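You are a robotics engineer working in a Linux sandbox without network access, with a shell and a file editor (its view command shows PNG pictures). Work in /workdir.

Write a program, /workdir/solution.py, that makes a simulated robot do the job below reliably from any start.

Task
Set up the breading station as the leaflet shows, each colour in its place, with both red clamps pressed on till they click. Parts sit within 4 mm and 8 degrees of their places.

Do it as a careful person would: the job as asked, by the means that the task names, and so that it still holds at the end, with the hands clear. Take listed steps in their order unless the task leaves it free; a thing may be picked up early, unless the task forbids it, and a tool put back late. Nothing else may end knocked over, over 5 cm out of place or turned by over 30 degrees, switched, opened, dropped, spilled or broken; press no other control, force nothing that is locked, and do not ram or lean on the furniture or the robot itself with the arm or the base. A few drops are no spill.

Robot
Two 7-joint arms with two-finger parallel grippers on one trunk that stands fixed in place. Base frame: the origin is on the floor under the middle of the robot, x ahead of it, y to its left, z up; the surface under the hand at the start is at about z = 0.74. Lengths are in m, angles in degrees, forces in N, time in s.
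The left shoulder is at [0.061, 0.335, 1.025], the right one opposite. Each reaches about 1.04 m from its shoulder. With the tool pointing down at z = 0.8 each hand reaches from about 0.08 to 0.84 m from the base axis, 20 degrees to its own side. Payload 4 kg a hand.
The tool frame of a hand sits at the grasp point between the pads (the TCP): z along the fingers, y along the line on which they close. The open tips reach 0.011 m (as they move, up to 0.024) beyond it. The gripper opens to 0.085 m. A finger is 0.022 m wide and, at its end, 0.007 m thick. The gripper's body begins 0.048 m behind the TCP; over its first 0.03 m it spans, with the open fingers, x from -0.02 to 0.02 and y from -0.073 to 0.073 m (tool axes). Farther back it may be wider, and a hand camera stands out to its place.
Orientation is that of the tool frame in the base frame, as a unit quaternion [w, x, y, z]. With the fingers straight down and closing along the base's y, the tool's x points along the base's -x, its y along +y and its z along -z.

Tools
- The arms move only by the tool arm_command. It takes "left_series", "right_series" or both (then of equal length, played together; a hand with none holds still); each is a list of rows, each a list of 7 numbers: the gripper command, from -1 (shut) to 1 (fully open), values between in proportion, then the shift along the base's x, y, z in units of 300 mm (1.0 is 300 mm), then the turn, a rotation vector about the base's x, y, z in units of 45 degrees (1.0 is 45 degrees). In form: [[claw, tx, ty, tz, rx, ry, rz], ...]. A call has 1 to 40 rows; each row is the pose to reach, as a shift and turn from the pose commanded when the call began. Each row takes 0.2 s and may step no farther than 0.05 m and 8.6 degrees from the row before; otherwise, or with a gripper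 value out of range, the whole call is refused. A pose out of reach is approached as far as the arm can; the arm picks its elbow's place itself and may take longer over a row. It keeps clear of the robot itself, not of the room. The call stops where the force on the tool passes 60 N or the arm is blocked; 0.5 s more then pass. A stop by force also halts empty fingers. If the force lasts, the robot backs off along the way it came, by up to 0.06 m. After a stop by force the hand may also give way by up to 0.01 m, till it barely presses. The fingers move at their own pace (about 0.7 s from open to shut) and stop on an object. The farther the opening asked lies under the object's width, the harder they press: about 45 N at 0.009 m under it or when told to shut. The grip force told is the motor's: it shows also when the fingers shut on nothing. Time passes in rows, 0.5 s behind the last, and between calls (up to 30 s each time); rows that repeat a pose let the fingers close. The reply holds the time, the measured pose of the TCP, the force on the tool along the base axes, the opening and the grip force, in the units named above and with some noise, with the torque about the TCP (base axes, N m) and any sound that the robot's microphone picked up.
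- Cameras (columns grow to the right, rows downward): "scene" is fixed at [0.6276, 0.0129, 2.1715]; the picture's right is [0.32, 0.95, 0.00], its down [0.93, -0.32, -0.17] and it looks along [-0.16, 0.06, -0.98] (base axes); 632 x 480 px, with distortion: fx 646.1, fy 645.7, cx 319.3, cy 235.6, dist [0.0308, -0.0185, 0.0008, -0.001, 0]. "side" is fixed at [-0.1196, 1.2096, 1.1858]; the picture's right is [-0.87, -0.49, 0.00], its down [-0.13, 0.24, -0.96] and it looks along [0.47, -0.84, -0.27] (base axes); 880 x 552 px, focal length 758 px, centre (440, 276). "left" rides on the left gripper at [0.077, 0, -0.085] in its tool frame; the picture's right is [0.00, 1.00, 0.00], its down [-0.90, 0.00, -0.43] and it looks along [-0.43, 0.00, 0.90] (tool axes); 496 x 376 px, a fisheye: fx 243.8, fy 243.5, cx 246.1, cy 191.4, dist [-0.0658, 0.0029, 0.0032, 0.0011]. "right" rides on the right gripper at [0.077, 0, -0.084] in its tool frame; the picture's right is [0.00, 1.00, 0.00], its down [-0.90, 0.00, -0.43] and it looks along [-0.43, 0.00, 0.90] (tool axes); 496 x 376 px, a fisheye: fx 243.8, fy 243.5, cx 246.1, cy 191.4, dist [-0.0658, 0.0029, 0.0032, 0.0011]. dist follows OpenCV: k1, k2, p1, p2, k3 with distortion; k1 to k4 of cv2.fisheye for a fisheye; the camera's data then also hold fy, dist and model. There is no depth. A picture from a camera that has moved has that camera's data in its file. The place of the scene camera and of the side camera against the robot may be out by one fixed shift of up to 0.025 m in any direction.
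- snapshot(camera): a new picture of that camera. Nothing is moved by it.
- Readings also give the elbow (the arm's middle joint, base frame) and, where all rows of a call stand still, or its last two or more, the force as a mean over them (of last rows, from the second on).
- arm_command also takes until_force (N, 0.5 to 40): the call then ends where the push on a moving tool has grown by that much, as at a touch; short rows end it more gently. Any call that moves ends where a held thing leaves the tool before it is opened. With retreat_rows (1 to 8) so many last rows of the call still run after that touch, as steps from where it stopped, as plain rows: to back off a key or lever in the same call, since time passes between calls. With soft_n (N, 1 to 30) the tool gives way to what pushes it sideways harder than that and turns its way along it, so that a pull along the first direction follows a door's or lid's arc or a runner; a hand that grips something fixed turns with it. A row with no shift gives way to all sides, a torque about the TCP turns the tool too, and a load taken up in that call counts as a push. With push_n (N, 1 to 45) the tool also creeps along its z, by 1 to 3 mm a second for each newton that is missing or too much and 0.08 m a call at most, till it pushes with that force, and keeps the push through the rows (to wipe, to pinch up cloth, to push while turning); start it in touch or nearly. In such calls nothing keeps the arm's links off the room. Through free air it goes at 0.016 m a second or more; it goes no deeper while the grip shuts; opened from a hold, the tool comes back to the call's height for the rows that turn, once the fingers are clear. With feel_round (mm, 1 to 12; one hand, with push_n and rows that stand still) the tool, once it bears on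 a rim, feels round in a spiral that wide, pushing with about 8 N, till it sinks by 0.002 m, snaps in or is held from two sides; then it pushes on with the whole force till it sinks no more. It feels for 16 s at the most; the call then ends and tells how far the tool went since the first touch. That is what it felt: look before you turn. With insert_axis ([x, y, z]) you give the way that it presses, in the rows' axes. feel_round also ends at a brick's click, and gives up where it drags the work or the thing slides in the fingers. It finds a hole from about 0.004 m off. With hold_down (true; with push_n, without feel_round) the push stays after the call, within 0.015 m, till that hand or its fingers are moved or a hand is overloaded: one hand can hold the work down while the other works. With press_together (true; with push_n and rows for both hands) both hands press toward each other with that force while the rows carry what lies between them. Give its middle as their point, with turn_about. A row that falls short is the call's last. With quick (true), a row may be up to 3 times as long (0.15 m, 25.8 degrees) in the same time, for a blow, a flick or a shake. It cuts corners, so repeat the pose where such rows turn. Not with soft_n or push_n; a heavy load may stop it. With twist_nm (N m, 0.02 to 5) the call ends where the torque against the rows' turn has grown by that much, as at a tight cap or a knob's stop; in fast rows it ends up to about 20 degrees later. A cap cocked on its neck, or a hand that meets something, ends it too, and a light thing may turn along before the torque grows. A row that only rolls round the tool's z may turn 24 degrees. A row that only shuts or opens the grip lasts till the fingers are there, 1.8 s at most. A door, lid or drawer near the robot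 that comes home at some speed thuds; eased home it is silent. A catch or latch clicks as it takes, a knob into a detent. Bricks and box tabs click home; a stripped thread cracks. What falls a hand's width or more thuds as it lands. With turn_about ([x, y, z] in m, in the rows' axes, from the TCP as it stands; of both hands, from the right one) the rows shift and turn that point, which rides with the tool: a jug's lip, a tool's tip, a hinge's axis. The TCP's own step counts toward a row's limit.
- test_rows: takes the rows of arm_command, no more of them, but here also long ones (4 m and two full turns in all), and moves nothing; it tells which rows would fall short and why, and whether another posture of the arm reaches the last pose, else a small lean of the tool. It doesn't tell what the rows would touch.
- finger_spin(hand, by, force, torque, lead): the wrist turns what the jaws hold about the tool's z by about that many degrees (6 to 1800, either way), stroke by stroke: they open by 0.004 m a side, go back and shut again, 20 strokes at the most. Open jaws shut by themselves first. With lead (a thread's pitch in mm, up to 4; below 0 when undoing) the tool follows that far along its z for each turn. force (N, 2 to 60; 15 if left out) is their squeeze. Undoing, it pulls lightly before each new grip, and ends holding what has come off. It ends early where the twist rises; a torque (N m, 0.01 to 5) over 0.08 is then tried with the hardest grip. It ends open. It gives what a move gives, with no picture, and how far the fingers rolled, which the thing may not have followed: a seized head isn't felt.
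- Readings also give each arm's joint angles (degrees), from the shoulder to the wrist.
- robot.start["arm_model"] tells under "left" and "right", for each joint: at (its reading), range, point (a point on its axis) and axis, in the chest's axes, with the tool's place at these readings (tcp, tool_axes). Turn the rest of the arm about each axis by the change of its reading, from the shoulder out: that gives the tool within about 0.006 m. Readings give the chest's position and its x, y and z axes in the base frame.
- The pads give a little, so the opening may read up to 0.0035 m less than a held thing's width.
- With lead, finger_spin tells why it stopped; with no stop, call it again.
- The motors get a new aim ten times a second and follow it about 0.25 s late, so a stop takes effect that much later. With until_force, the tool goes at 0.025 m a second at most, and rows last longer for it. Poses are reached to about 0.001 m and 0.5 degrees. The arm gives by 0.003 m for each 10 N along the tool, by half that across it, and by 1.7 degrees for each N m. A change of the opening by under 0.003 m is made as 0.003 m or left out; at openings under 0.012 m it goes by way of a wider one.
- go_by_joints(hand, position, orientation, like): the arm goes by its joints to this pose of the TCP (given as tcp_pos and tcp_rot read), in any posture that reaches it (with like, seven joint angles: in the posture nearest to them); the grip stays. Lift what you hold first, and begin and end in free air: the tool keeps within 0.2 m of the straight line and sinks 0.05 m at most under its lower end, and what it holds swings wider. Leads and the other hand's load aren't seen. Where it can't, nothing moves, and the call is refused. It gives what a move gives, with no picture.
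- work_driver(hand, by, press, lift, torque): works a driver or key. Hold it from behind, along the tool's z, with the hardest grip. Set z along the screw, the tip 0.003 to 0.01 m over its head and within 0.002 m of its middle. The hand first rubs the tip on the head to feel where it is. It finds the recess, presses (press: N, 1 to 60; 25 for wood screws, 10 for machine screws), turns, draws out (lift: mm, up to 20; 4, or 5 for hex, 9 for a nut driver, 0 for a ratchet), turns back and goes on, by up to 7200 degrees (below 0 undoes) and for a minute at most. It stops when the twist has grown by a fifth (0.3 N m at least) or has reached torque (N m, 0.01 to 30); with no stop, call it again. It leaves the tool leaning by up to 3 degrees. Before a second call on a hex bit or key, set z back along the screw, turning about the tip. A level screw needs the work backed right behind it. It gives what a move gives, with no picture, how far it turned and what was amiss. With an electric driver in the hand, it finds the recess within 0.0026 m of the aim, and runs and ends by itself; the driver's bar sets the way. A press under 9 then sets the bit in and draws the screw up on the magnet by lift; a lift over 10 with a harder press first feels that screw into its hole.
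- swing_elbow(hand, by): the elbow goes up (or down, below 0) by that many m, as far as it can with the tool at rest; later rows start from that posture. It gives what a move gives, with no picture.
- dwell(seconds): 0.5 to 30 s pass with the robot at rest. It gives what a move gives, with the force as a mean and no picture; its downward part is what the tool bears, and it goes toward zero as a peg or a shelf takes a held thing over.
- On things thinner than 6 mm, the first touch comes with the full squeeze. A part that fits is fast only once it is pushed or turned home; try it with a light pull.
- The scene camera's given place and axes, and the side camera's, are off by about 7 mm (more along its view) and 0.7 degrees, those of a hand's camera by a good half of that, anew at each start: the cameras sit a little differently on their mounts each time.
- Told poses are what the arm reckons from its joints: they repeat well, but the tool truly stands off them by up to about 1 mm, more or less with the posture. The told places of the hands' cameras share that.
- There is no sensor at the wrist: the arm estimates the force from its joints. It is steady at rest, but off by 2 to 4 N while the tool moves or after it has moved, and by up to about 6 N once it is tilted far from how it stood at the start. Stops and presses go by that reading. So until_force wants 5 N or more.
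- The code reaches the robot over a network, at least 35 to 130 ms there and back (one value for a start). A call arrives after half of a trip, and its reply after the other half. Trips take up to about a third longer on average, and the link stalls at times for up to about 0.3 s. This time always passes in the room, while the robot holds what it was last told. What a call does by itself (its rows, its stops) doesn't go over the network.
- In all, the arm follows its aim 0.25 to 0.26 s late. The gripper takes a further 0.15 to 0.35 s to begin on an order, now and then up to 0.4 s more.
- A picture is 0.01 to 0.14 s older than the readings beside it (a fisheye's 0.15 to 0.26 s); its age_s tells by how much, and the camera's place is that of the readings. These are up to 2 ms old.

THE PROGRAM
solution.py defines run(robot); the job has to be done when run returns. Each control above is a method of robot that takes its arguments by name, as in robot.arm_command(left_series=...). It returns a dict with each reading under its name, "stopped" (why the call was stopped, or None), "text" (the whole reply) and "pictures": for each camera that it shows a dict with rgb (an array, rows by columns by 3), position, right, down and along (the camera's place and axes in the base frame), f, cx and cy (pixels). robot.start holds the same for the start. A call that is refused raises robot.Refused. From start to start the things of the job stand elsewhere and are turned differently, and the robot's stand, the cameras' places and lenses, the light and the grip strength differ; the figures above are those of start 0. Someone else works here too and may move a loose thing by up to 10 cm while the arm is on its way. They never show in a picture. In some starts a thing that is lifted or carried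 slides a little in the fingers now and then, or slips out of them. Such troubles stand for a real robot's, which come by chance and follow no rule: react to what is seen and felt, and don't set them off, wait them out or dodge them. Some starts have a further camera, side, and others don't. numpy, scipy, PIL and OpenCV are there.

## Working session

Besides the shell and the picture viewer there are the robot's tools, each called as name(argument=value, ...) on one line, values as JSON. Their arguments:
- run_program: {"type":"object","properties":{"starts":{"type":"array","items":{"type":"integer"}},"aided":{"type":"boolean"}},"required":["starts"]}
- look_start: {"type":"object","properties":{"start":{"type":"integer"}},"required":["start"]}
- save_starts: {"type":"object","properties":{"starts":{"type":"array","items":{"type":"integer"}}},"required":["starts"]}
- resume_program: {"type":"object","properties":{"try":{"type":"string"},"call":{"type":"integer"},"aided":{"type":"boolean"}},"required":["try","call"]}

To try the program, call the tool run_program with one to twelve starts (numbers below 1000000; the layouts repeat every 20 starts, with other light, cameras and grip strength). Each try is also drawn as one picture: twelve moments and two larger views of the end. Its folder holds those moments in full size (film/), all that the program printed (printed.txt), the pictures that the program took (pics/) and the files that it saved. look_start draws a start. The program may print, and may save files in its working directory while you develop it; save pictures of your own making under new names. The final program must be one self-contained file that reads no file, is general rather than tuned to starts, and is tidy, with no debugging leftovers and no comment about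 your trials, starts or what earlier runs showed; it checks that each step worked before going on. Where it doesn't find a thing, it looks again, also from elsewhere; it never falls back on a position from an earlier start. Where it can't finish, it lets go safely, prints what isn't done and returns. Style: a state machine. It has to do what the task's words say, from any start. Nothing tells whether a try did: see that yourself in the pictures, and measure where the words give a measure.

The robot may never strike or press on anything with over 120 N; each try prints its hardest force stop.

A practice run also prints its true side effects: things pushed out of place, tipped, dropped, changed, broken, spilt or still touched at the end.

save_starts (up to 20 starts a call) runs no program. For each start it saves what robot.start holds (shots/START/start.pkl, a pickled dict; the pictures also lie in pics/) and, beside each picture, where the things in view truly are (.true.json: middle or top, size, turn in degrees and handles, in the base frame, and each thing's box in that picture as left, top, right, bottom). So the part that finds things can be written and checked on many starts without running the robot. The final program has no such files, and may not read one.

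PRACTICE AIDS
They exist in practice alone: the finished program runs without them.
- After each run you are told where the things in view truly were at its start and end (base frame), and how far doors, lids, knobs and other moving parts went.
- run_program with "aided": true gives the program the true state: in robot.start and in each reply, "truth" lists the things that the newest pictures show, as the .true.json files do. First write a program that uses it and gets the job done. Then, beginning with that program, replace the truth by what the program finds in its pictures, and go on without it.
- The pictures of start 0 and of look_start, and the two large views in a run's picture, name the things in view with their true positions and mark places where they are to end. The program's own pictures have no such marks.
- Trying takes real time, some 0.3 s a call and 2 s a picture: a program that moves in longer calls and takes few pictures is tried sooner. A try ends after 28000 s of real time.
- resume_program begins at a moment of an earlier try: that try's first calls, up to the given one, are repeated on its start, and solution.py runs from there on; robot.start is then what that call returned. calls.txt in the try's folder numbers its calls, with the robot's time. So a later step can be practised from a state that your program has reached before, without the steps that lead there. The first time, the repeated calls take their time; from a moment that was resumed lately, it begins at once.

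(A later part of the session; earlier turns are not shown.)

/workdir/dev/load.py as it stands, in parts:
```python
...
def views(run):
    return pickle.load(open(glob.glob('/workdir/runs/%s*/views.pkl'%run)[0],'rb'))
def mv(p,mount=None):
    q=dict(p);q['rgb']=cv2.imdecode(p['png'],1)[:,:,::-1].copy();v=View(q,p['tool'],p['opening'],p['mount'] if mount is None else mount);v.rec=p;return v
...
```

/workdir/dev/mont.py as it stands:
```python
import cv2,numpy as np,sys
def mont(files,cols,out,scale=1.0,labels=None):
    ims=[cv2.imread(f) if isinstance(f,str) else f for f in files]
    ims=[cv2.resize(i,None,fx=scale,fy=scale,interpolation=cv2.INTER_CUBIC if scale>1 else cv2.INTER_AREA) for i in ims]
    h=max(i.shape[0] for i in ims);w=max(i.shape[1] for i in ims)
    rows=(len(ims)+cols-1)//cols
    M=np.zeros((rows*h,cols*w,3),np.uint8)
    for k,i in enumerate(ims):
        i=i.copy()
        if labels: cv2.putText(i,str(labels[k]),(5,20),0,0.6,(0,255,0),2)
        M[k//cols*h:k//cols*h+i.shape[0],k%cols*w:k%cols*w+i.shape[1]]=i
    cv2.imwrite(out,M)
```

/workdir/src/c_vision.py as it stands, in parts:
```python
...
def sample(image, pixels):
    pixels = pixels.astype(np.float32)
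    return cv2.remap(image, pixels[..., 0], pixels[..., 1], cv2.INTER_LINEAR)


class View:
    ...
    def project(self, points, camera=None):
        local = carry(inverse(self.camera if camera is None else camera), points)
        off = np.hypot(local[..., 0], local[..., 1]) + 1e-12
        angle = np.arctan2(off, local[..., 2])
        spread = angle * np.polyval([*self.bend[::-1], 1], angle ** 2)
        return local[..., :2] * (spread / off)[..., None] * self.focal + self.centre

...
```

```bash
cd /workdir; ls runs; for s in 102 105 114; do grep "find base" runs/006_start$s/log.txt; done; grep -v "^   [0-9]* t[0-9]* " runs/006_start101/log.txt | cut -c1-260 | sed -n 1,400p | grep -v " view " | head -230
```

```text
002_start5
003_start0
004_start0
005_start0
006_start101
006_start102
006_start105
006_start114
   find base [494.0 -1.4 737.5] h-91.1 l0.0 sup 0.94 n 484 col 0.93 merit 0.94 [0. 0. 0.] [0. 0. 0.]
   find base [488.7 -0.2 741.1] h-89.7 l0.0 sup 0.25 n 3405 col 0.92 merit 0.25 [0. 0. 0.] [0. 0. 0.]
   find base [477.5 4.3 739.4] h90.9 l0.0 sup 0.94 n 479 col 0.95 merit 0.94 [0. 0. 0.] [0. 0. 0.]
   find base [482.4 0.9 734.5] h91.2 l0.0 sup 0.28 n 3436 col 0.90 merit 0.28 [0. 0. 0.] [0. 0. 0.]
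   find base [585.5 -57.7 738.4] h-90.9 l0.0 sup 0.83 n 421 col 0.97 merit 0.83 [0. 0. 0.] [0. 0. 0.]
   find base [594.6 -49.4 739.5] h-90.9 l0.0 sup 0.29 n 3250 col 0.83 merit 0.29 [0. 0. 0.] [0. 0. 0.]
== survey  real 0
   find base [459.8 43.7 742.4] h-86.9 l0.0 sup 0.97 n 452 col 0.90 merit 0.97 [0. 0. 0.] [0. 0. 0.]
   find base [460.5 47.4 739.5] h-87.0 l0.0 sup 0.93 n 3419 col 0.89 merit 0.93 [0.82 2.31 4.09] [3.2 4.6 1.8]
   found white pan [468.4 434.8 743.6] h175.5 l0.6 sup 0.95 n 466 col 0.82 merit 0.95
   found blue pan [355.4 443.8 743.8] h175.5 l0.8 sup 0.77 n 403 col 0.95 merit 0.77
   found yellow pan [581.5 426.0 743.7] h175.5 l0.7 sup 0.95 n 403 col 0.89 merit 0.95
   found white sign [740.8 241.5 744.9] h84.7 l6.3 sup 0.72 n 82 col 0.92 merit 0.72
   found blue shaker [346.0 328.0 744.6] h3.5 l0.4 sup 0.82 n 295 col 0.89 merit 0.82
   found black shaker [573.0 310.9 744.0] h-2.8 l0.1 sup 0.93 n 266 col 0.74 merit 0.93
   found purple shaker [426.3 338.2 744.2] h-0.7 l0.4 sup 0.78 n 278 col 0.87 merit 0.78
   identify white pan [468.4 434.8 743.6] h175.5 l0.6; blue pan [355.4 443.8 743.8] h175.5 l0.8; yellow pan [581.5 426.0 743.7] h175.5 l0.7; grid for the white pan None; grid for the blue pan None; grid for the yellow pan None; left clamp None; right clamp Non
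   find base [460.3 47.2 739.4] h-87.1 l0.0 sup 0.94 n 3121 col 0.92 merit 0.94 [1.65 1.5  3.86] [-7.  -2.1 -1.5]
   found grid for the white pan [323.9 -235.9 744.2] h85.0 l1.6 sup 0.99 n 709 col 0.98 merit 0.99
   found grid for the blue pan [583.0 -228.7 743.2] h0.1 l0.1 sup 0.99 n 957 col 0.90 merit 0.99
   found grid for the yellow pan [469.2 -228.8 743.4] h0.1 l0.1 sup 0.96 n 1120 col 0.84 merit 0.96
   found left clamp [314.2 -355.4 743.1] h1.0 l0.8 sup 0.99 n 159 col 0.99 merit 0.99
   found right clamp [368.8 -327.8 743.6] h87.0 l1.3 sup 0.90 n 168 col 0.85 merit 0.90
   found blue sign [609.2 -342.8 744.4] h89.9 l0.1 sup 0.93 n 127 col 0.73 merit 0.93
   found yellow sign [499.5 -343.2 744.2] h90.1 l0.4 sup 0.93 n 222 col 0.83 merit 0.93
   found green spoon [434.6 -369.7 744.2] h-90.9 l0.1 sup 0.87 n 243 col 0.98 merit 0.87
   found orange spoon [434.6 -315.9 743.9] h-89.9 l3.1 sup 0.86 n 220 col 0.99 merit 0.86
   identify white pan [468.4 434.8 743.6] h175.5 l0.6; blue pan [355.4 443.8 743.8] h175.5 l0.8; yellow pan [581.5 426.0 743.7] h175.5 l0.7; grid for the white pan [323.9 -235.9 744.2] h85.0 l1.6; grid for the blue pan [583.0 -228.7 743.2] h0.1 l0.1; grid for 
== choose  real 155
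   plan white pan left cost 0.88 grasp [-0.0 -62.1 49.5] h-0 l5 goal [-124.0 -37.0 20.0] h180.0 l0.0
== approach white pan real 155
      fit kept [468.4 435.2 743.9] h175.5 l0.3 sup 1.00 n 108 col 0.65 merit 0.96 sh [ 0.2  0.1 -0.1] tn [0.2 0.3 0. ] tries 1
   track white pan True newest 1.00 n 108
      fit kept [468.6 435.0 744.0] h175.6 l0.2 sup 0.95 n 224 col 0.68 merit 0.94 sh [ 0.1 -0.1 -0. ] tn [0.  0.2 0. ] tries 1
   track white pan True newest 0.90 n 116
== grasp white pan real 175
      fit kept [468.6 434.8 744.1] h175.5 l0.3 sup 0.91 n 326 col 0.68 merit 0.89 sh [ 0.1 -0.1  0.1] tn [-0.2  0.1 -0. ] tries 1
   track white pan True newest 0.87 n 103
      fit kept [468.7 435.0 772.4] h175.8 l0.4 sup 0.97 n 85 col 0.72 merit 0.97 sh [ 0.2 -0.2  0. ] tn [ 0.7  0.1 -0.1] tries 1
== carry white pan real 188
      fit kept [417.3 168.4 808.3] h92.9 l0.7 sup 0.96 n 85 col 0.91 merit 0.96 sh [0.5 0.2 0.2] tn [ 0.4  0.  -0.1] tries 1
   base True [460.4 47.6 739.4] h-87.0 l0.0 sup 0.96 n 221 col 0.80 merit 0.96
      fit kept [417.1 170.1 775.7] h92.8 l0.3 sup 0.97 n 85 col 0.96 merit 0.97 sh [ 0.1 -0.3  0.2] tn [0.1 0.1 0.1] tries 1
   base True [460.6 47.7 739.5] h-87.1 l0.0 sup 0.94 n 170 col 0.71 merit 0.94
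== insert white pan real 201
      fit kept [417.6 169.3 759.8] h93.1 l0.2 sup 0.96 n 73 col 0.96 merit 0.96 sh [0.  0.  0.1] tn [-0.2 -0.   0. ] tries 1
== release white pan real 208
== inspect white pan real 213
   base True [460.3 47.6 739.3] h-87.1 l0.0 sup 0.96 n 446 col 0.59 merit 0.88
      fit kept [417.6 169.2 759.1] h93.1 l0.2 sup 0.99 n 199 col 0.84 merit 0.99 sh [ 0.6 -0.4 -0.1] tn [0.  0.2 0.2] tries 1
   off white pan 0.8 mm 0.3 deg
== choose white pan real 217
   plan blue pan left cost 1.14 grasp [-0.0 -62.1 49.5] h-0 l5 goal [0.0 -37.0 20.0] h180.0 l0.0
== approach blue pan real 217
      fit kept [354.8 443.7 743.9] h175.5 l0.1 sup 0.84 n 106 col 0.98 merit 0.84 sh [-0.3 -0.1 -0.1] tn [0.  0.1 0.1] tries 2
   track blue pan True newest 0.85 n 106
      fit kept [354.7 443.7 744.0] h175.6 l0.1 sup 0.82 n 221 col 0.97 merit 0.82 sh [-0. -0. -0.] tn [-0.   0.1  0. ] tries 8
   track blue pan True newest 0.78 n 115
== grasp blue pan real 226
      fit kept [354.9 443.6 744.0] h175.6 l0.1 sup 0.75 n 324 col 0.98 merit 0.75 sh [0.1 0.  0. ] tn [-0.1 -0.1  0. ] tries 8
   track blue pan True newest 0.67 n 103
      fit kept [355.1 444.3 773.3] h176.0 l0.8 sup 0.77 n 85 col 0.97 merit 0.77 sh [-0.5  0.3 -0.1] tn [ 0.4  0.5 -0.4] tries 8
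== carry blue pan real 239
      fit kept [424.0 44.5 809.3] h93.4 l0.4 sup 0.81 n 85 col 0.97 merit 0.81 sh [ 0.7 -0.4  0. ] tn [ 0.3 -0.4 -0.4] tries 2
   base True [460.6 47.5 739.3] h-87.0 l0.0 sup 0.97 n 199 col 0.66 merit 0.94
      fit kept [423.5 45.6 775.3] h92.5 l0.4 sup 0.81 n 85 col 0.97 merit 0.81 sh [0.5 0.4 0.2] tn [-0.4 -0.1  0.4] tries 8
   base True [460.5 47.9 739.4] h-87.0 l0.0 sup 0.94 n 144 col 0.53 merit 0.82
== insert blue pan real 254
      fit kept [424.1 46.4 759.7] h92.7 l0.2 sup 0.86 n 74 col 0.95 merit 0.86 sh [ 0.6 -0.3  0.1] tn [ 0.1 -0.4  0.2] tries 2
== release blue pan real 260
== inspect blue pan real 266
   base True [460.7 47.8 739.4] h-87.0 l0.0 sup 0.97 n 468 col 0.49 merit 0.81
      fit kept [424.4 46.4 759.4] h92.9 l0.3 sup 0.93 n 199 col 0.99 merit 0.93 sh [0.6 0.4 0. ] tn [ 0.2 -0.1 -0.1] tries 1
   off blue pan 0.7 mm 0.3 deg
== choose blue pan real 269
   plan yellow pan left cost 0.05 grasp [-49.6 0.0 49.5] h90 l5 goal [124.0 -37.0 20.0] h180.0 l0.0
== approach yellow pan real 269
      fit kept [582.1 425.9 744.1] h175.6 l0.2 sup 0.89 n 99 col 0.72 merit 0.89 sh [ 0.4 -0.3  0.1] tn [0.2 0.  0.1] tries 1
   track yellow pan True newest 0.89 n 99
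      fit kept [582.0 425.8 744.1] h175.5 l0.3 sup 0.86 n 210 col 0.69 merit 0.86 sh [-0.  -0.1  0.1] tn [ 0.1  0.3 -0.1] tries 2
   track yellow pan True newest 0.84 n 111
== grasp yellow pan real 282
      fit kept [581.9 425.8 743.9] h175.5 l0.5 sup 0.82 n 313 col 0.74 merit 0.82 sh [ 0.   0.  -0.1] tn [-0.1  0.5  0. ] tries 8
   track yellow pan True newest 0.80 n 103
      fit kept [582.4 425.7 773.5] h175.6 l0.3 sup 0.97 n 80 col 0.74 merit 0.97 sh [ 0.1  0.1 -0.2] tn [-0.4 -0.3 -0. ] tries 1
== carry yellow pan real 296
      fit kept [430.5 -78.8 809.4] h92.9 l0.3 sup 0.99 n 80 col 0.68 merit 0.98 sh [ 0.1  0.3 -0.3] tn [-0.4  0.1  0. ] tries 1
   base True [460.2 47.8 739.5] h-87.0 l0.1 sup 0.99 n 172 col 0.56 merit 0.89
      fit kept [429.6 -78.1 775.2] h92.9 l0.3 sup 0.99 n 80 col 0.69 merit 0.98 sh [-0.2 -0.  -0.2] tn [-0. -0. -0.] tries 1
   base True [460.0 47.8 739.6] h-87.0 l0.1 sup 0.98 n 106 col 0.52 merit 0.84
== insert yellow pan real 313
      fit kept [430.4 -78.5 760.7] h92.8 l0.3 sup 0.99 n 69 col 0.71 merit 0.99 sh [0.3 0.3 0.1] tn [-0.1  0.2  0.1] tries 1
== release yellow pan real 320
== inspect yellow pan real 326
   base True [460.1 47.6 739.6] h-87.0 l0.1 sup 0.96 n 501 col 0.50 merit 0.81
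      fit kept [430.3 -78.3 760.0] h92.8 l0.1 sup 0.99 n 187 col 0.87 merit 0.99 sh [ 0.7 -0.2  0.3] tn [ 0.1  0.1 -0.3] tries 1
   off yellow pan 0.8 mm 0.3 deg
== choose yellow pan real 330
   plan grid for the white pan left cost 0.20 grasp [1.3 -2.2 47.4] h-60 l10 goal [-124.0 -37.0 24.0] h180.0 l0.0
== approach grid for the white pan real 330
      fit kept [325.0 -236.1 744.0] h85.3 l0.5 sup 0.98 n 263 col 0.93 merit 0.98 sh [ 0.7 -0.1 -0. ] tn [0.1 0.5 0.3] tries 1
   track grid for the white pan True newest 0.98 n 263
      fit kept [324.9 -236.0 744.3] h85.3 l1.0 sup 0.98 n 533 col 0.94 merit 0.98 sh [0.  0.1 0.3] tn [ 0.1  1.  -0.1] tries 1
   track grid for the white pan True newest 0.99 n 271
== grasp grid for the white pan real 340
      fit kept [324.8 -235.9 744.5] h85.2 l1.4 sup 0.98 n 728 col 0.91 merit 0.98 sh [0.1 0.1 0.5] tn [ 0.1  1.4 -0. ] tries 1
   track grid for the white pan True newest 0.99 n 194
      fit kept [324.6 -236.0 774.4] h85.2 l1.6 sup 0.99 n 184 col 0.82 merit 0.99 sh [-0.1 -0.2 -0.3] tn [-0.   0.2  0.1] tries 1
== carry grid for the white pan real 354
      fit kept [416.5 169.5 839.8] h93.1 l0.3 sup 0.99 n 184 col 0.82 merit 0.99 sh [ 0.1  0.2 -0.1] tn [-0.   0.1 -0. ] tries 1
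   base True [460.7 47.5 739.5] h-87.0 l0.1 sup 0.98 n 206 col 0.07 merit 0.31
      fit kept [416.9 169.7 805.5] h93.2 l0.4 sup 0.97 n 184 col 0.82 merit 0.97 sh [ 0.3 -0.1 -0.4] tn [0.2 0.1 0.1] tries 1
   base True [461.0 47.2 739.5] h-87.0 l0.1 sup 0.97 n 166 col 0.07 merit 0.31
== insert grid for the white pan real 370
      fit kept [417.7 168.8 763.8] h92.8 l0.3 sup 0.99 n 184 col 0.81 merit 0.99 sh [-0.2 -0.   0.4] tn [-0.1  0.1 -0.1] tries 1
== release grid for the white pan real 381
== inspect grid for the white pan real 385
   base True [460.7 47.4 739.3] h-87.0 l0.1 sup 0.97 n 447 col 0.12 merit 0.39
      fit kept [417.8 168.9 763.2] h93.2 l0.3 sup 0.99 n 534 col 0.94 merit 0.99 sh [ 0.6 -0.3  0.1] tn [-0.2  0.1  0.2] tries 1
   off grid for the white pan 0.7 mm 0.3 deg
== choose grid for the white pan real 390
   plan grid for the blue pan right cost 0.35 grasp [-0.0 -0.0 47.6] h60 l0 goal [0.0 -37.0 24.0] h180.0 l0.0
== approach grid for the blue pan real 390
      fit kept [583.5 -228.9 743.8] h0.0 l0.2 sup 0.99 n 277 col 0.98 merit 0.99 sh [ 0.5 -0.1 -0.2] tn [-0.1  0.2 -0. ] tries 1
   track grid for the blue pan True newest 0.99 n 277
      fit kept [583.3 -228.9 743.8] h0.1 l0.4 sup 0.99 n 550 col 0.99 merit 0.99 sh [-0.1  0.1 -0.2] tn [-0.3  0.3  0. ] tries 1
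   track grid for the blue pan True newest 1.00 n 272
== grasp grid for the blue pan real 406
      fit kept [583.4 -228.8 743.9] h0.1 l0.3 sup 0.98 n 756 col 0.95 merit 0.98 sh [ 0.   0.1 -0.1] tn [-0.2  0.2  0. ] tries 1
   track grid for the blue pan True newest 0.99 n 207
      fit kept [583.0 -228.3 773.5] h0.2 l0.2 sup 0.99 n 191 col 0.82 merit 0.99 sh [-0.4  0.5  0.3] tn [ 0.  -0.  -0.1] tries 1
== carry grid for the blue pan real 421
      fit kept [422.6 46.4 839.5] h92.7 l0.1 sup 0.98 n 193 col 0.65 merit 0.94 sh [-0.8 -0.3 -0.3] tn [-0.  -0.2  0.1] tries 1
   base True [460.1 47.5 739.3] h-87.1 l0.1 sup 0.99 n 226 col 0.51 merit 0.85
      fit kept [423.1 45.1 806.0] h93.1 l0.2 sup 0.98 n 191 col 0.67 merit 0.96 sh [ 0.1  0.1 -0.2] tn [ 0.   0.1 -0.1] tries 1
   base True [460.0 47.6 739.4] h-87.1 l0.1 sup 0.99 n 223 col 0.48 merit 0.82
== insert grid for the blue pan real 434
      fit kept [423.3 45.6 764.1] h93.2 l0.2 sup 0.99 n 191 col 0.65 merit 0.96 sh [ 0.1 -0.1  0.1] tn [-0.  -0.   0.1] tries 1
== release grid for the blue pan real 445
== inspect grid for the blue pan real 451
   base True [460.0 47.5 739.3] h-87.0 l0.1 sup 0.96 n 499 col 0.43 merit 0.76
      fit kept [423.3 45.8 763.5] h93.1 l0.2 sup 0.99 n 545 col 0.97 merit 0.99 sh [0.3 0.2 0.2] tn [ 0.1 -0.1  0.2] tries 1
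   off grid for the blue pan 0.4 mm 0.2 deg
== choose grid for the blue pan real 455
   plan grid for the yellow pan right cost 0.25 grasp [2.5 -0.0 47.4] h180 l10 goal [124.0 -37.0 24.0] h180.0 l0.0
== approach grid for the yellow pan real 455
      fit kept [469.4 -228.9 743.9] h0.1 l0.2 sup 1.00 n 280 col 0.88 merit 1.00 sh [ 0.1 -0.1 -0.1] tn [-0.2 -0.1  0. ] tries 1
   track grid for the yellow pan True newest 1.00 n 280
      fit kept [469.4 -228.8 743.7] h0.1 l0.2 sup 1.00 n 552 col 0.94 merit 1.00 sh [-0.1  0.1 -0.3] tn [-0.1 -0.2 -0.1] tries 1
   track grid for the yellow pan True newest 0.99 n 273
== grasp grid for the yellow pan real 465
      fit kept [469.4 -228.9 743.8] h0.1 l0.3 sup 0.97 n 740 col 0.91 merit 0.97 sh [-0.  -0.1 -0.2] tn [-0.2 -0.2  0. ] tries 1
   track grid for the yellow pan True newest 0.94 n 188
## grid for the yellow pan: it is not in the fingers
== search grid for the yellow pan real 484
   found grid for the yellow pan [469.5 -229.5 743.1] h-0.1 l0.3 sup 0.99 n 876 col 0.74 merit 0.99
   identify grid for the yellow pan [469.5 -229.5 743.1] h-0.1 l0.3; left clamp [314.2 -355.4 743.1] h1.0 l0.8; right clamp [368.8 -327.8 743.6] h87.0 l1.3; white sign [740.8 241.5 744.9] h84.7 l6.3; blue sign [609.2 -342.8 744.4] h89.9 l0.1; yellow sign [499.
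== choose grid for the yellow pan real 503
   plan grid for the yellow pan right cost 0.23 grasp [0.0 0.0 47.6] h-165 l0 goal [124.0 -37.0 24.0] h180.0 l0.0
== approach grid for the yellow pan real 503
      fit kept [469.8 -229.4 744.0] h-0.1 l0.1 sup 1.00 n 277 col 0.98 merit 1.00 sh [ 0.2  0.  -0. ] tn [ 0.1 -0.   0.1] tries 1
   track grid for the yellow pan True newest 1.00 n 277
      fit kept [469.8 -229.6 743.8] h-0.1 l0.0 sup 0.99 n 539 col 0.97 merit 0.99 sh [ 0.  -0.1 -0.2] tn [ 0. -0.  0.] tries 1
   track grid for the yellow pan True newest 0.99 n 262
== grasp grid for the yellow pan real 513
      fit kept [469.8 -229.6 743.8] h-0.1 l0.1 sup 0.99 n 727 col 0.93 merit 0.99 sh [ 0.  -0.  -0.2] tn [-0.   0.1 -0. ] tries 1
   track grid for the yellow pan True newest 0.97 n 189
      fit kept [469.7 -230.2 774.2] h0.0 l0.1 sup 0.97 n 184 col 0.85 merit 0.97 sh [-0.2  0.2 -0.1] tn [-0.   0.  -0.1] tries 1
== carry grid for the yellow pan real 526
      fit kept [428.7 -77.1 838.7] h92.7 l0.3 sup 0.98 n 186 col 0.85 merit 0.98 sh [ 0.8 -0.5  0.4] tn [0.2 0.2 0.1] tries 1
   base True [460.4 47.3 739.3] h-87.0 l0.1 sup 0.98 n 153 col 0.75 merit 0.98
      fit kept [429.4 -78.2 805.6] h93.2 l0.1 sup 0.94 n 186 col 0.85 merit 0.94 sh [ 0.   0.2 -0.2] tn [0. 0. 0.] tries 1
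   base True [460.6 47.3 739.4] h-87.0 l0.1 sup 1.00 n 159 col 0.24 merit 0.58
== insert grid for the yellow pan real 538
      fit kept [430.1 -78.8 763.9] h93.2 l0.1 sup 0.99 n 165 col 0.81 merit 0.99 sh [-0.2 -0.2  0.1] tn [-0.  -0.1 -0. ] tries 1
== release grid for the yellow pan real 549
== inspect grid for the yellow pan real 554
   base True [460.3 47.5 739.3] h-87.0 l0.1 sup 0.94 n 368 col 0.56 merit 0.84
      fit kept [429.6 -78.5 763.3] h93.2 l0.2 sup 0.99 n 544 col 0.94 merit 0.99 sh [ 0.  -0.2  0. ] tn [-0.1  0.1  0.2] tries 1
   off grid for the yellow pan 0.2 mm 0.3 deg
== choose grid for the yellow pan real 558
   plan left clamp left cost 3.17 grasp [0.0 5.7 27.6] h-90 l20 goal [-62.0 -37.0 60.0] h0.0 l0.0
== approach left clamp real 559
      fit kept [314.7 -354.6 744.0] h0.8 l0.0 sup 0.91 n 42 col 0.98 merit 0.91 sh [0.6 0.6 0. ] tn [ 0.   0.  -0.2] tries 1
   track left clamp True newest 0.92 n 42
      fit kept [315.0 -354.7 743.9] h0.5 l0.2 sup 0.91 n 84 col 0.99 merit 0.91 sh [ 0.3 -0.1 -0.1] tn [ 0.1  0.1 -0.3] tries 1
   track left clamp True newest 0.95 n 42
== grasp left clamp real 583
      fit kept [315.3 -354.6 744.1] h0.7 l0.2 sup 0.89 n 126 col 0.97 merit 0.89 sh [0.3 0.1 0.1] tn [-0.1  0.2  0.2] tries 1
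   track left clamp True newest 0.96 n 42
      fit kept [318.2 -353.5 772.8] h0.1 l1.2 sup 0.91 n 34 col 0.93 merit 0.77 sh [-0.5  0.2 -0.3] tn [-0.7 -0.1  0.8] tries 1
== carry left clamp real 609
      fit FREED (kept 0.50) [417.3 106.8 849.7] h-88.0 l3.6 sup 0.92 n 30 col 0.98 merit 0.69 sh [-0.6 -1.2  3.6] tn [-3.7 -0.6  2.2] tries 2
   base True [460.3 47.7 739.3] h-87.0 l0.1 sup 0.96 n 135 col 0.32 merit 0.65
      fit kept [420.1 108.2 818.3] h-86.7 l0.5 sup 0.89 n 30 col 0.98 merit 0.67 sh [0.  0.1 0.1] tn [-0.6 -0.  -0.1] tries 1
   base True [460.5 47.4 739.3] h-87.0 l0.1 sup 0.94 n 116 col 0.35 merit 0.66
== insert left clamp real 628
      fit kept [420.5 107.6 812.4] h-86.9 l0.7 sup 0.87 n 30 col 0.98 merit 0.66 sh [ 0.  -0.1 -0.1] tn [ 0.6 -0.2 -0.3] tries 2
## left clamp: it did not go in
== carry left clamp real 638
      fit kept [419.8 107.0 852.4] h-87.2 l0.7 sup 0.93 n 29 col 0.98 merit 0.67 sh [ 0.2 -0.1  0.1] tn [-0.7  0.4  0.4] tries 1
   base True [460.4 47.8 739.4] h-87.0 l0.1 sup 0.93 n 142 col 0.36 merit 0.66
      fit kept [420.4 108.5 818.3] h-87.1 l0.3 sup 0.82 n 32 col 0.98 merit 0.65 sh [ 0.1 -0.5 -0. ] tn [-0.1  0.   0. ] tries 2
   base True [460.6 47.7 739.4] h-86.9 l0.1 sup 0.94 n 116 col 0.36 merit 0.68
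== insert left clamp real 647
      fit kept [420.6 108.0 811.9] h-86.3 l0.7 sup 0.88 n 29 col 0.98 merit 0.64 sh [-0.1  0.5 -0.2] tn [ 0.6 -0.1 -0.6] tries 1
## left clamp: it did not go in
== carry left clamp real 657
      fit kept [420.1 107.2 851.9] h-87.1 l0.9 sup 0.93 n 29 col 0.98 merit 0.68 sh [ 0.  -0.1  0.1] tn [-0.7  0.1  0.3] tries 1
   base True [460.6 47.8 739.4] h-87.0 l0.1 sup 0.93 n 141 col 0.34 merit 0.65
      fit kept [420.2 108.6 818.6] h-86.7 l0.5 sup 0.94 n 29 col 0.98 merit 0.68 sh [ 0.1  0.  -0.1] tn [-0.3  0.1 -0.1] tries 1
   base True [460.7 47.7 739.5] h-87.0 l0.1 sup 0.95 n 116 col 0.40 merit 0.72
== insert left clamp real 666
      fit kept [420.7 108.0 801.9] h-87.0 l0.7 sup 0.93 n 29 col 0.98 merit 0.67 sh [-0.2  0.3  0.1] tn [ 0.  -0.  -0.5] tries 1
== press left clamp real 752
== release left clamp real 773
== inspect left clamp real 783
   base True [460.6 47.7 739.5] h-87.0 l0.1 sup 0.96 n 365 col 0.32 merit 0.65
      fit kept [420.1 107.7 799.5] h-86.1 l0.3 sup 0.89 n 84 col 0.99 merit 0.89 sh [-0.2 -0.1  0.1] tn [ 0.3 -0.1  0.8] tries 1
   off left clamp 0.3 mm 0.9 deg
== choose left clamp real 787
   plan right clamp left cost 2.20 grasp [3.1 0.0 29.8] h0 l10 goal [62.0 -37.0 60.0] h180.0 l0.0
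== approach right clamp real 788
      fit kept [370.2 -327.2 744.0] h90.2 l0.1 sup 0.47 n 42 col 0.47 merit 0.38 sh [ 1.6  0.8 -0. ] tn [-0.  -0.1  3.2] tries 8
   track right clamp False newest 0.47 n 42
## right clamp: not where it was
== search right clamp real 797
   identify right clamp None; white sign [740.8 241.5 744.9] h84.7 l6.3; blue sign [609.2 -342.8 744.4] h89.9 l0.1; yellow sign [499.5 -343.2 744.2] h90.1 l0.4; blue shaker [346.0 328.0 744.6] h3.5 l0.4; black shaker [573.0 310.9 744.0] h-2.8 l0.1; purple shak
## right clamp: not found
== choose right clamp real 828
== search right clamp real 828
   identify right clamp None; white sign [740.8 241.5 744.9] h84.7 l6.3; blue sign [609.2 -342.8 744.4] h89.9 l0.1; yellow sign [499.5 -343.2 744.2] h90.1 l0.4; blue shaker [346.0 328.0 744.6] h3.5 l0.4; black shaker [573.0 310.9 744.0] h-2.8 l0.1; purple shak
## right clamp: not found
== choose right clamp real 857
== search right clamp real 857
   identify right clamp None; white sign [740.8 241.5 744.9] h84.7 l6.3; blue sign [609.2 -342.8 744.4] h89.9 l0.1; yellow sign [499.5 -343.2 744.2] h90.1 l0.4; blue shaker [346.0 328.0 744.6] h3.5 l0.4; black shaker [573.0 310.9 744.0] h-2.8 l0.1; purple shak
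```

View /workdir/runs/006_start101/film.png

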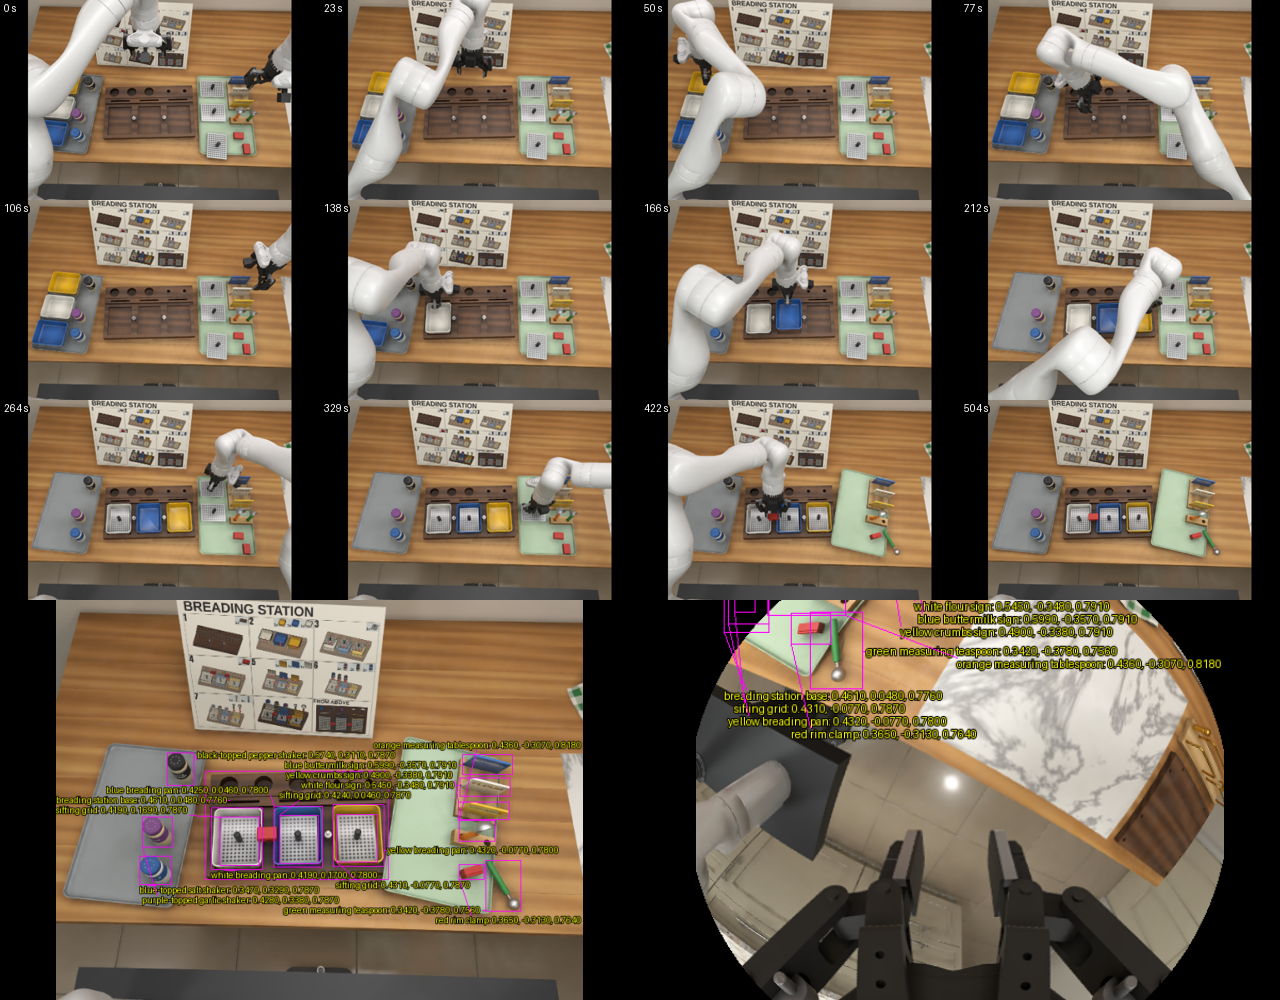

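```bash
cd /workdir; ls -l --time-style=full-iso runs/006_start*/log.txt runs/006_start*/film.png; grep -n -B22 -A32 "== grasp left clamp" runs/006_start101/log.txt | cut -c1-250; grep -B3 -A1 "it is not in the fingers" runs/006_start101/log.txt | cut -c1-400;  grep -A8 "== grasp grid for the yellow" runs/006_start101/log.txt | head -12 | cut -c1-400; grep -A7 "== press" runs/006_start101/log.txt | cut -c1-400; cd dev; python - <<'P'
from load import *
V=views('006_start101')
idx=[i for i,p in enumerate(V) if p['part'] in('left clamp','right clamp')]
idx=idx[:7]+[idx[14],idx[15]]
mont([cv2.imdecode(V[i]['png'],1) for i in idx],3,'../view/a.png',labels=[f"{i} {V[i]['state']} {V[i]['part']}" for i in idx])
P
```

```text
-rw-r--r-- 1 agent agent 1427010 1970-01-01 00:00:00.000000000 +0000 runs/006_start101/film.png
-rw-r--r-- 1 agent agent   42692 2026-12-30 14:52:35.412419154 +0000 runs/006_start101/log.txt
-rw-r--r-- 1 agent agent 1328546 1970-01-01 00:00:00.000000000 +0000 runs/006_start102/film.png
-rw-r--r-- 1 agent agent    1903 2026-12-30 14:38:36.461103243 +0000 runs/006_start102/log.txt
-rw-r--r-- 1 agent agent 1271626 1970-01-01 00:00:00.000000000 +0000 runs/006_start105/film.png
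-rw-r--r-- 1 agent agent    1903 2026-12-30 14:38:40.096379221 +0000 runs/006_start105/log.txt
-rw-r--r-- 1 agent agent 1301326 1970-01-01 00:00:00.000000000 +0000 runs/006_start114/film.png
-rw-r--r-- 1 agent agent    1902 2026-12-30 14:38:38.385235390 +0000 runs/006_start114/log.txt
384-   214 t347 r 2 rows  -> [0.4303, -0.0788, 0.8103] F[1.5, 0.4, -0.6] w32.4 j[-6, 64, -76, 103, 67, 72, 18]  
385-   215 t348 r 3 rows  -> [0.43, -0.079, 0.8305] F[1.2, -0.5, -2.4] w32.4 j[-6, 63, -78, 102, 65, 74, 19]  
386-   216 t349 r 4 rows  -> [0.4293, -0.0781, 0.8809] F[0.0, -1.5, -2.1] w32.4 j[-7, 59, -82, 99, 60, 79, 22]  
387-== inspect grid for the yellow pan real 554
388-   217 view 85
389-   218 t351 r 6 rows  -> [0.3724, -0.0979, 0.91] F[-1.6, 1.4, -1.9] w32.4 j[-11, 53, -88, 108, 55, 78, 16]  
390-   219 view 86
391-   base True [460.3 47.5 739.3] h-87.0 l0.1 sup 0.94 n 368 col 0.56 merit 0.84
392-      fit kept [429.6 -78.5 763.3] h93.2 l0.2 sup 0.99 n 544 col 0.94 merit 0.99 sh [ 0.  -0.2  0. ] tn [-0.1  0.1  0.2] tries 1
393-   off grid for the yellow pan 0.2 mm 0.3 deg
394-== choose grid for the yellow pan real 558
395-   plan left clamp left cost 3.17 grasp [0.0 5.7 27.6] h-90 l20 goal [-62.0 -37.0 60.0] h0.0 l0.0
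396-== approach left clamp real 559
397-   220 t358 r 25 rows  -> [0.2998, -0.6197, 1.0501] F[1.1, -1.9, -2.6] w32.4 j[-104, 39, -94, 93, 38, 90, -26]  
398-   221 t366 l 38 rows  -> [0.2525, -0.3255, 0.8655] F[3.0, -0.7, -1.0] w54.9 j[74, 46, 6, 74, -16, 40, -151]  
399-   222 view 87
400-      fit kept [314.7 -354.6 744.0] h0.8 l0.0 sup 0.91 n 42 col 0.98 merit 0.91 sh [0.6 0.6 0. ] tn [ 0.   0.  -0.2] tries 1
401-   track left clamp True newest 0.92 n 42
402-   223 t368 l 7 rows  -> [0.3144, -0.3256, 0.8372] F[0.3, -1.1, -3.6] w54.9 j[67, 52, 4, 67, -17, 44, -145]  
403-   224 view 88
404-      fit kept [315.0 -354.7 743.9] h0.5 l0.2 sup 0.91 n 84 col 0.99 merit 0.91 sh [ 0.3 -0.1 -0.1] tn [ 0.1  0.1 -0.3] tries 1
405-   track left clamp True newest 0.95 n 42
406:== grasp left clamp real 583
407-   225 t370 l 3 rows  -> [0.315, -0.3373, 0.8042] F[0.7, -0.2, -2.5] w54.9 j[67, 56, 3, 66, -16, 41, -146]  
408-   226 t372 l 9 rows {'until_force': 8} -> [0.315, -0.349, 0.772] F[2.1, 0.1, -1.2] w54.9 j[67, 60, 2, 63, -16, 40, -146]  
409-   227 view 89
410-      fit kept [315.3 -354.6 744.1] h0.7 l0.2 sup 0.89 n 126 col 0.97 merit 0.89 sh [0.3 0.1 0.1] tn [-0.1  0.2  0.2] tries 1
411-   track left clamp True newest 0.96 n 42
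412-   228 t378 l 2 rows  -> [0.3138, -0.3497, 0.7732] F[-1.0, 0.0, -0.6] w43.6 j[68, 60, 3, 64, -16, 39, -146]  
413-   229 t380 l 8 rows  -> [0.3161, -0.3482, 0.8014] F[3.9, 0.1, -3.7] w42.8 j[68, 57, 4, 63, -15, 42, -147]  
414-   230 view 90
415-      fit kept [318.2 -353.5 772.8] h0.1 l1.2 sup 0.91 n 34 col 0.93 merit 0.77 sh [-0.5  0.2 -0.3] tn [-0.7 -0.1  0.8] tries 1
416-== carry left clamp real 609
417-   231 t385 l 22 rows  -> [0.4242, 0.1084, 0.8814] F[1.5, -1.6, -0.4] w41.2 j[10, 41, -25, 86, 6, 72, -38]  
418-   232 view 91
419-      fit FREED (kept 0.50) [417.3 106.8 849.7] h-88.0 l3.6 sup 0.92 n 30 col 0.98 merit 0.69 sh [-0.6 -1.2  3.6] tn [-3.7 -0.6  2.2] tries 2
420-   base True [460.3 47.7 739.3] h-87.0 l0.1 sup 0.96 n 135 col 0.32 merit 0.65
421-   233 t387 l 5 rows  -> [0.4271, 0.1082, 0.8501] F[1.3, -2.4, -1.5] w41.2 j[14, 45, -23, 86, 8, 71, -42]  
422-   234 view 92
423-      fit kept [420.1 108.2 818.3] h-86.7 l0.5 sup 0.89 n 30 col 0.98 merit 0.67 sh [0.  0.1 0.1] tn [-0.6 -0.  -0.1] tries 1
424-   base True [460.5 47.4 739.3] h-87.0 l0.1 sup 0.94 n 116 col 0.35 merit 0.66
425-== insert left clamp real 628
426-   235 t388 l 2 rows  -> [0.4271, 0.1064, 0.8466] F[0.2, -2.1, -2.3] w41.2 j[14, 45, -22, 86, 9, 70, -42]  
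427-   236 t389 l 9 rows {'until_force': 8} -> [0.4275, 0.1069, 0.8441] F[2.0, -0.5, -0.8] w41.2 j[14, 45, -22, 86, 9, 70, -42] STOPPED stopped in row 4 (left hand): the force on the tool changed by as much as was asked; the commanded pose now lies o
428-   237 view 93
429-      fit kept [420.5 107.6 812.4] h-86.9 l0.7 sup 0.87 n 30 col 0.98 merit 0.66 sh [ 0.  -0.1 -0.1] tn [ 0.6 -0.2 -0.3] tries 2
430-   238 t391 l 4 rows  -> [0.4272, 0.107, 0.8539] F[-0.2, -2.4, -2.8] w41.2 j[14, 44, -22, 85, 8, 72, -42]  
431-## left clamp: it did not go in
432-== carry left clamp real 638
433-   239 t393 l 6 rows  -> [0.4265, 0.1067, 0.8843] F[2.2, -2.1, -1.3] w41.2 j[14, 42, -23, 84, 7, 75, -41]  
434-   240 view 94
435-      fit kept [419.8 107.0 852.4] h-87.2 l0.7 sup 0.93 n 29 col 0.98 merit 0.67 sh [ 0.2 -0.1  0.1] tn [-0.7  0.4  0.4] tries 1
436-   base True [460.4 47.8 739.4] h-87.0 l0.1 sup 0.93 n 142 col 0.36 merit 0.66
437-   241 t394 l 5 rows  -> [0.4271, 0.1074, 0.8502] F[0.9, -1.3, -0.3] w41.2 j[14, 44, -22, 86, 8, 71, -42]  
438-   242 view 95
   186 t302 r 2 rows  -> [0.4719, -0.2284, 0.8213] F[2.0, -1.0, -3.6] w32.0 j[-21, 54, -59, 97, 44, 67, -52]  
   187 t303 r 3 rows  -> [0.475, -0.2285, 0.841] F[1.6, -0.7, -2.7] w32.0 j[-21, 53, -60, 96, 42, 69, -50]  
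   188 t305 r 4 rows  -> [0.484, -0.2283, 0.8909] F[0.4, 1.1, -1.6] w32.0 j[-22, 50, -63, 91, 39, 76, -48]  
## grid for the yellow pan: it is not in the fingers
== search grid for the yellow pan real 484
== grasp grid for the yellow pan real 465
   179 t293 r 3 rows  -> [0.4776, -0.2289, 0.8252] F[1.7, -2.7, -1.2] w31.6 j[-21, 54, -58, 96, 43, 67, -51]  
   180 t295 r 9 rows {'until_force': 8} -> [0.4726, -0.2295, 0.7915] F[-0.4, -1.8, -2.1] w31.6 j[-20, 56, -56, 98, 46, 63, -53]  
   181 view 72
      fit kept [469.4 -228.9 743.8] h0.1 l0.3 sup 0.97 n 740 col 0.91 merit 0.97 sh [-0.  -0.1 -0.2] tn [-0.2 -0.2  0. ] tries 1
   track grid for the yellow pan True newest 0.94 n 188
   182 t297 r 3 rows {'until_force': 8} -> [0.4715, -0.2284, 0.7917] F[0.2, -2.2, -1.6] w31.6 j[-20, 56, -56, 99, 46, 63, -53]  
   183 t298 r 2 rows  -> [0.4712, -0.2288, 0.7915] F[0.3, -2.4, -1.0] w14.0 j[-20, 56, -56, 99, 46, 63, -53]  
   184 t300 r 8 rows  -> [0.4719, -0.2284, 0.8214] F[2.0, -1.0, -3.7] w0.0 j[-21, 54, -59, 97, 44, 67, -52] STOPPED stopped in row 8 (right hand): the held thing left the tool; the commanded pose is now the measured one 
--
== grasp grid for the yellow pan real 513
   201 t326 r 3 rows  -> [0.4696, -0.2295, 0.8267] F[1.1, -1.0, -2.1] w32.0 j[-23, 49, -60, 108, 52, 57, -46]  
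== press left clamp real 752
   255 t425 l 13 rows {'until_force': 20} -> [0.4276, 0.1073, 0.8333] F[0.9, -1.8, 0.9] w40.8 j[16, 46, -20, 86, 8, 69, -40] STOPPED stopped in row 9 (left hand): the force on the tool changed by as much as was asked; the commanded pose now lies on the row's line, as far along as the tool got 
   256 t428 l 13 rows {'until_force': 40} -> [0.4275, 0.1067, 0.8316] F[-5.5, 2.6, 34.8] w40.8 j[16, 46, -19, 86, 8, 69, -40]  heard: snap
== release left clamp real 773
   257 t430 l 2 rows  -> [0.4272, 0.1069, 0.8316] F[1.8, -1.6, -1.1] w54.3 j[16, 45, -20, 87, 8, 68, -40]  
   258 t431 l 3 rows  -> [0.435, 0.1057, 0.8336] F[0.1, -2.6, -1.1] w54.3 j[16, 46, -19, 85, 8, 70, -40]  
   259 t433 l 4 rows  -> [0.4511, 0.1026, 0.8809] F[0.2, -2.7, -0.7] w54.3 j[16, 44, -19, 78, 7, 78, -39]  
== inspect left clamp real 783
```

View /workdir/view/a.png

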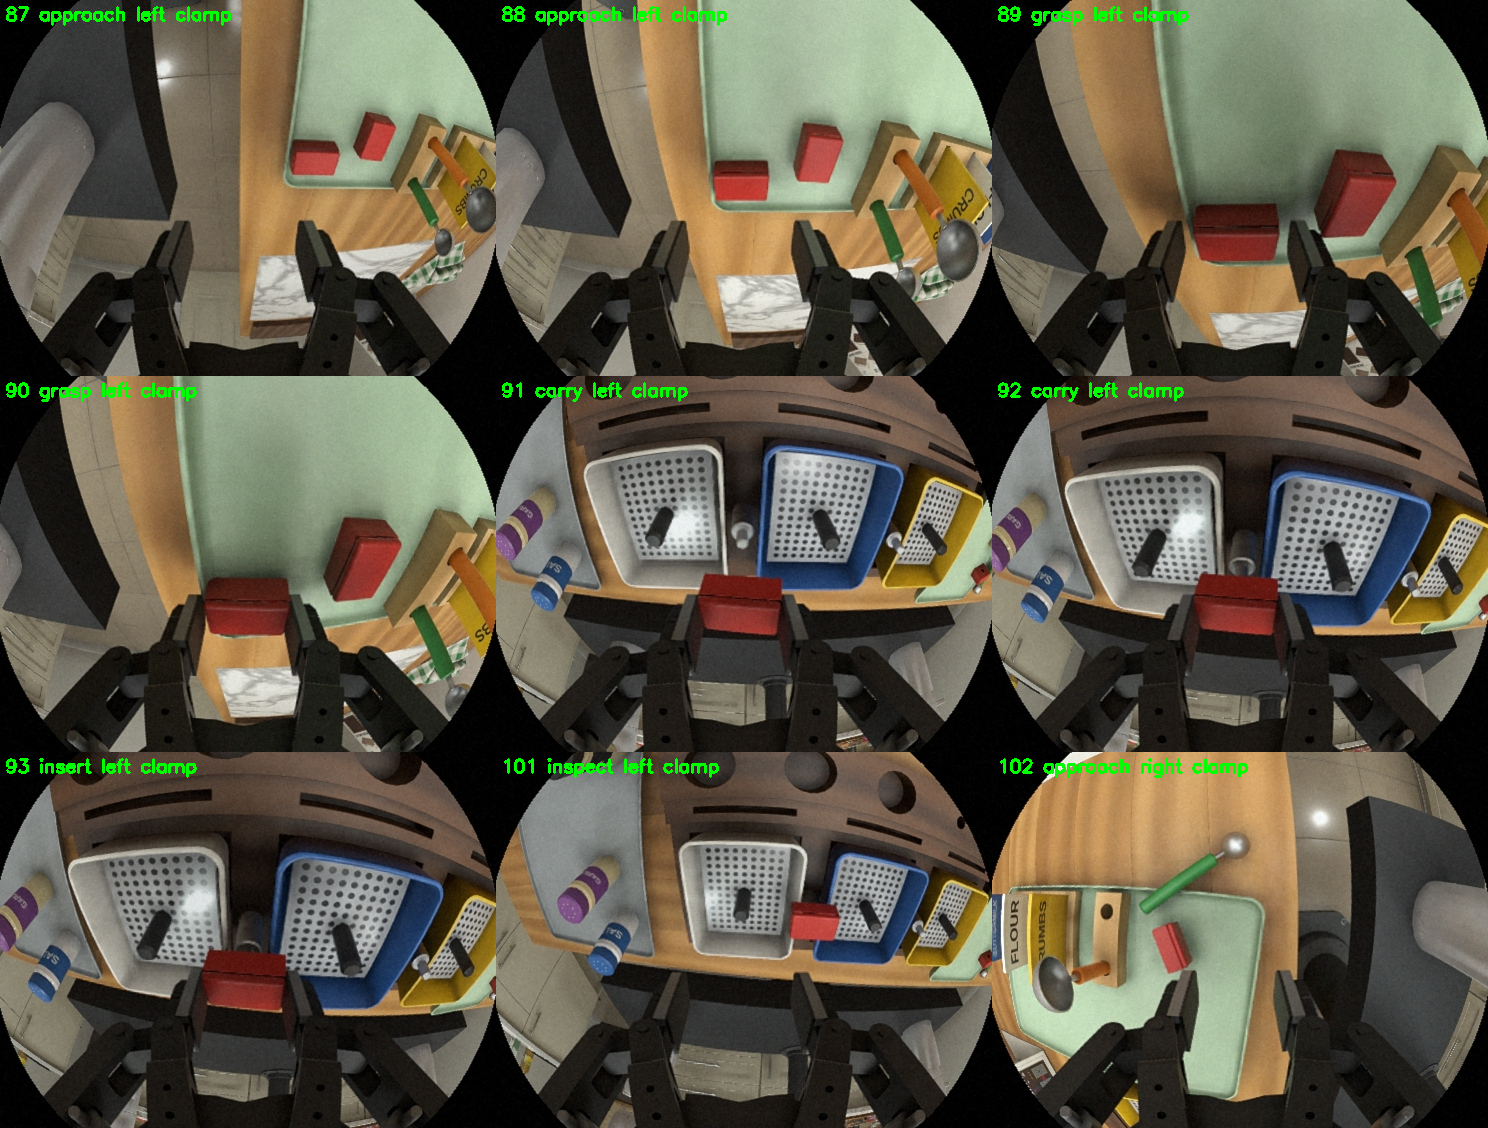

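```bash
cd /workdir; grep -n "feel_round" runs/006_start101/log.txt | cut -c1-600;  grep -B3 "feel_round" runs/006_start101/log.txt | cut -c1-200; cd dev; cat > t12.py <<'P'
from load import *
def ortho(vs,mid,z,half=(.22,.17),px=.0005):
    xs=np.arange(-half[0],half[0],px)+mid[0];ys=np.arange(-half[1],half[1],px)+mid[1]
    P=np.stack(np.meshgrid(xs,ys,[z]),-1)[:,:,0]
    return [np.clip(sample(v.image,v.project(P)),0,255).astype(np.uint8)[:,:,::-1] for v in vs]
if __name__=='__main__':
    V=views('006_start101')
    a=ortho([mv(V[i]) for i in (22,24)],(.47,-.28),.752)+ortho([mv(V[i]) for i in (10,11)],(.47,.4),.752)
    mont(a,2,'../view/a.png')
P
python t12.py
```

```text
460:   253 t422 l 3 rows {'push_n': 8, 'feel_round': 4, 'insert_axis': [0, 0, -1]} -> [0.4272, 0.1075, 0.8337] F[0.6, -7.4, 7.1] w41.2 j[16, 46, -20, 86, 8, 69, -40]  the left tool went since the first touch: [-0.0005, 0.0007, 0.0001]
== insert left clamp real 666
   251 t403 l 2 rows  -> [0.4269, 0.1065, 0.847] F[2.0, -2.4, -1.1] w41.2 j[15, 45, -21, 85, 8, 72, -42]  
   252 t404 l 9 rows {'until_force': 8} -> [0.4274, 0.1069, 0.8439] F[-0.2, -1.8, -1.4] w41.2 j[15, 46, -21, 85, 8, 71, -41] STOPPED stopped in row 4 (left hand): the force on the tool changed by as m
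   253 t422 l 3 rows {'push_n': 8, 'feel_round': 4, 'insert_axis': [0, 0, -1]} -> [0.4272, 0.1075, 0.8337] F[0.6, -7.4, 7.1] w41.2 j[16, 46, -20, 86, 8, 69, -40]  the left tool went since the first to
```

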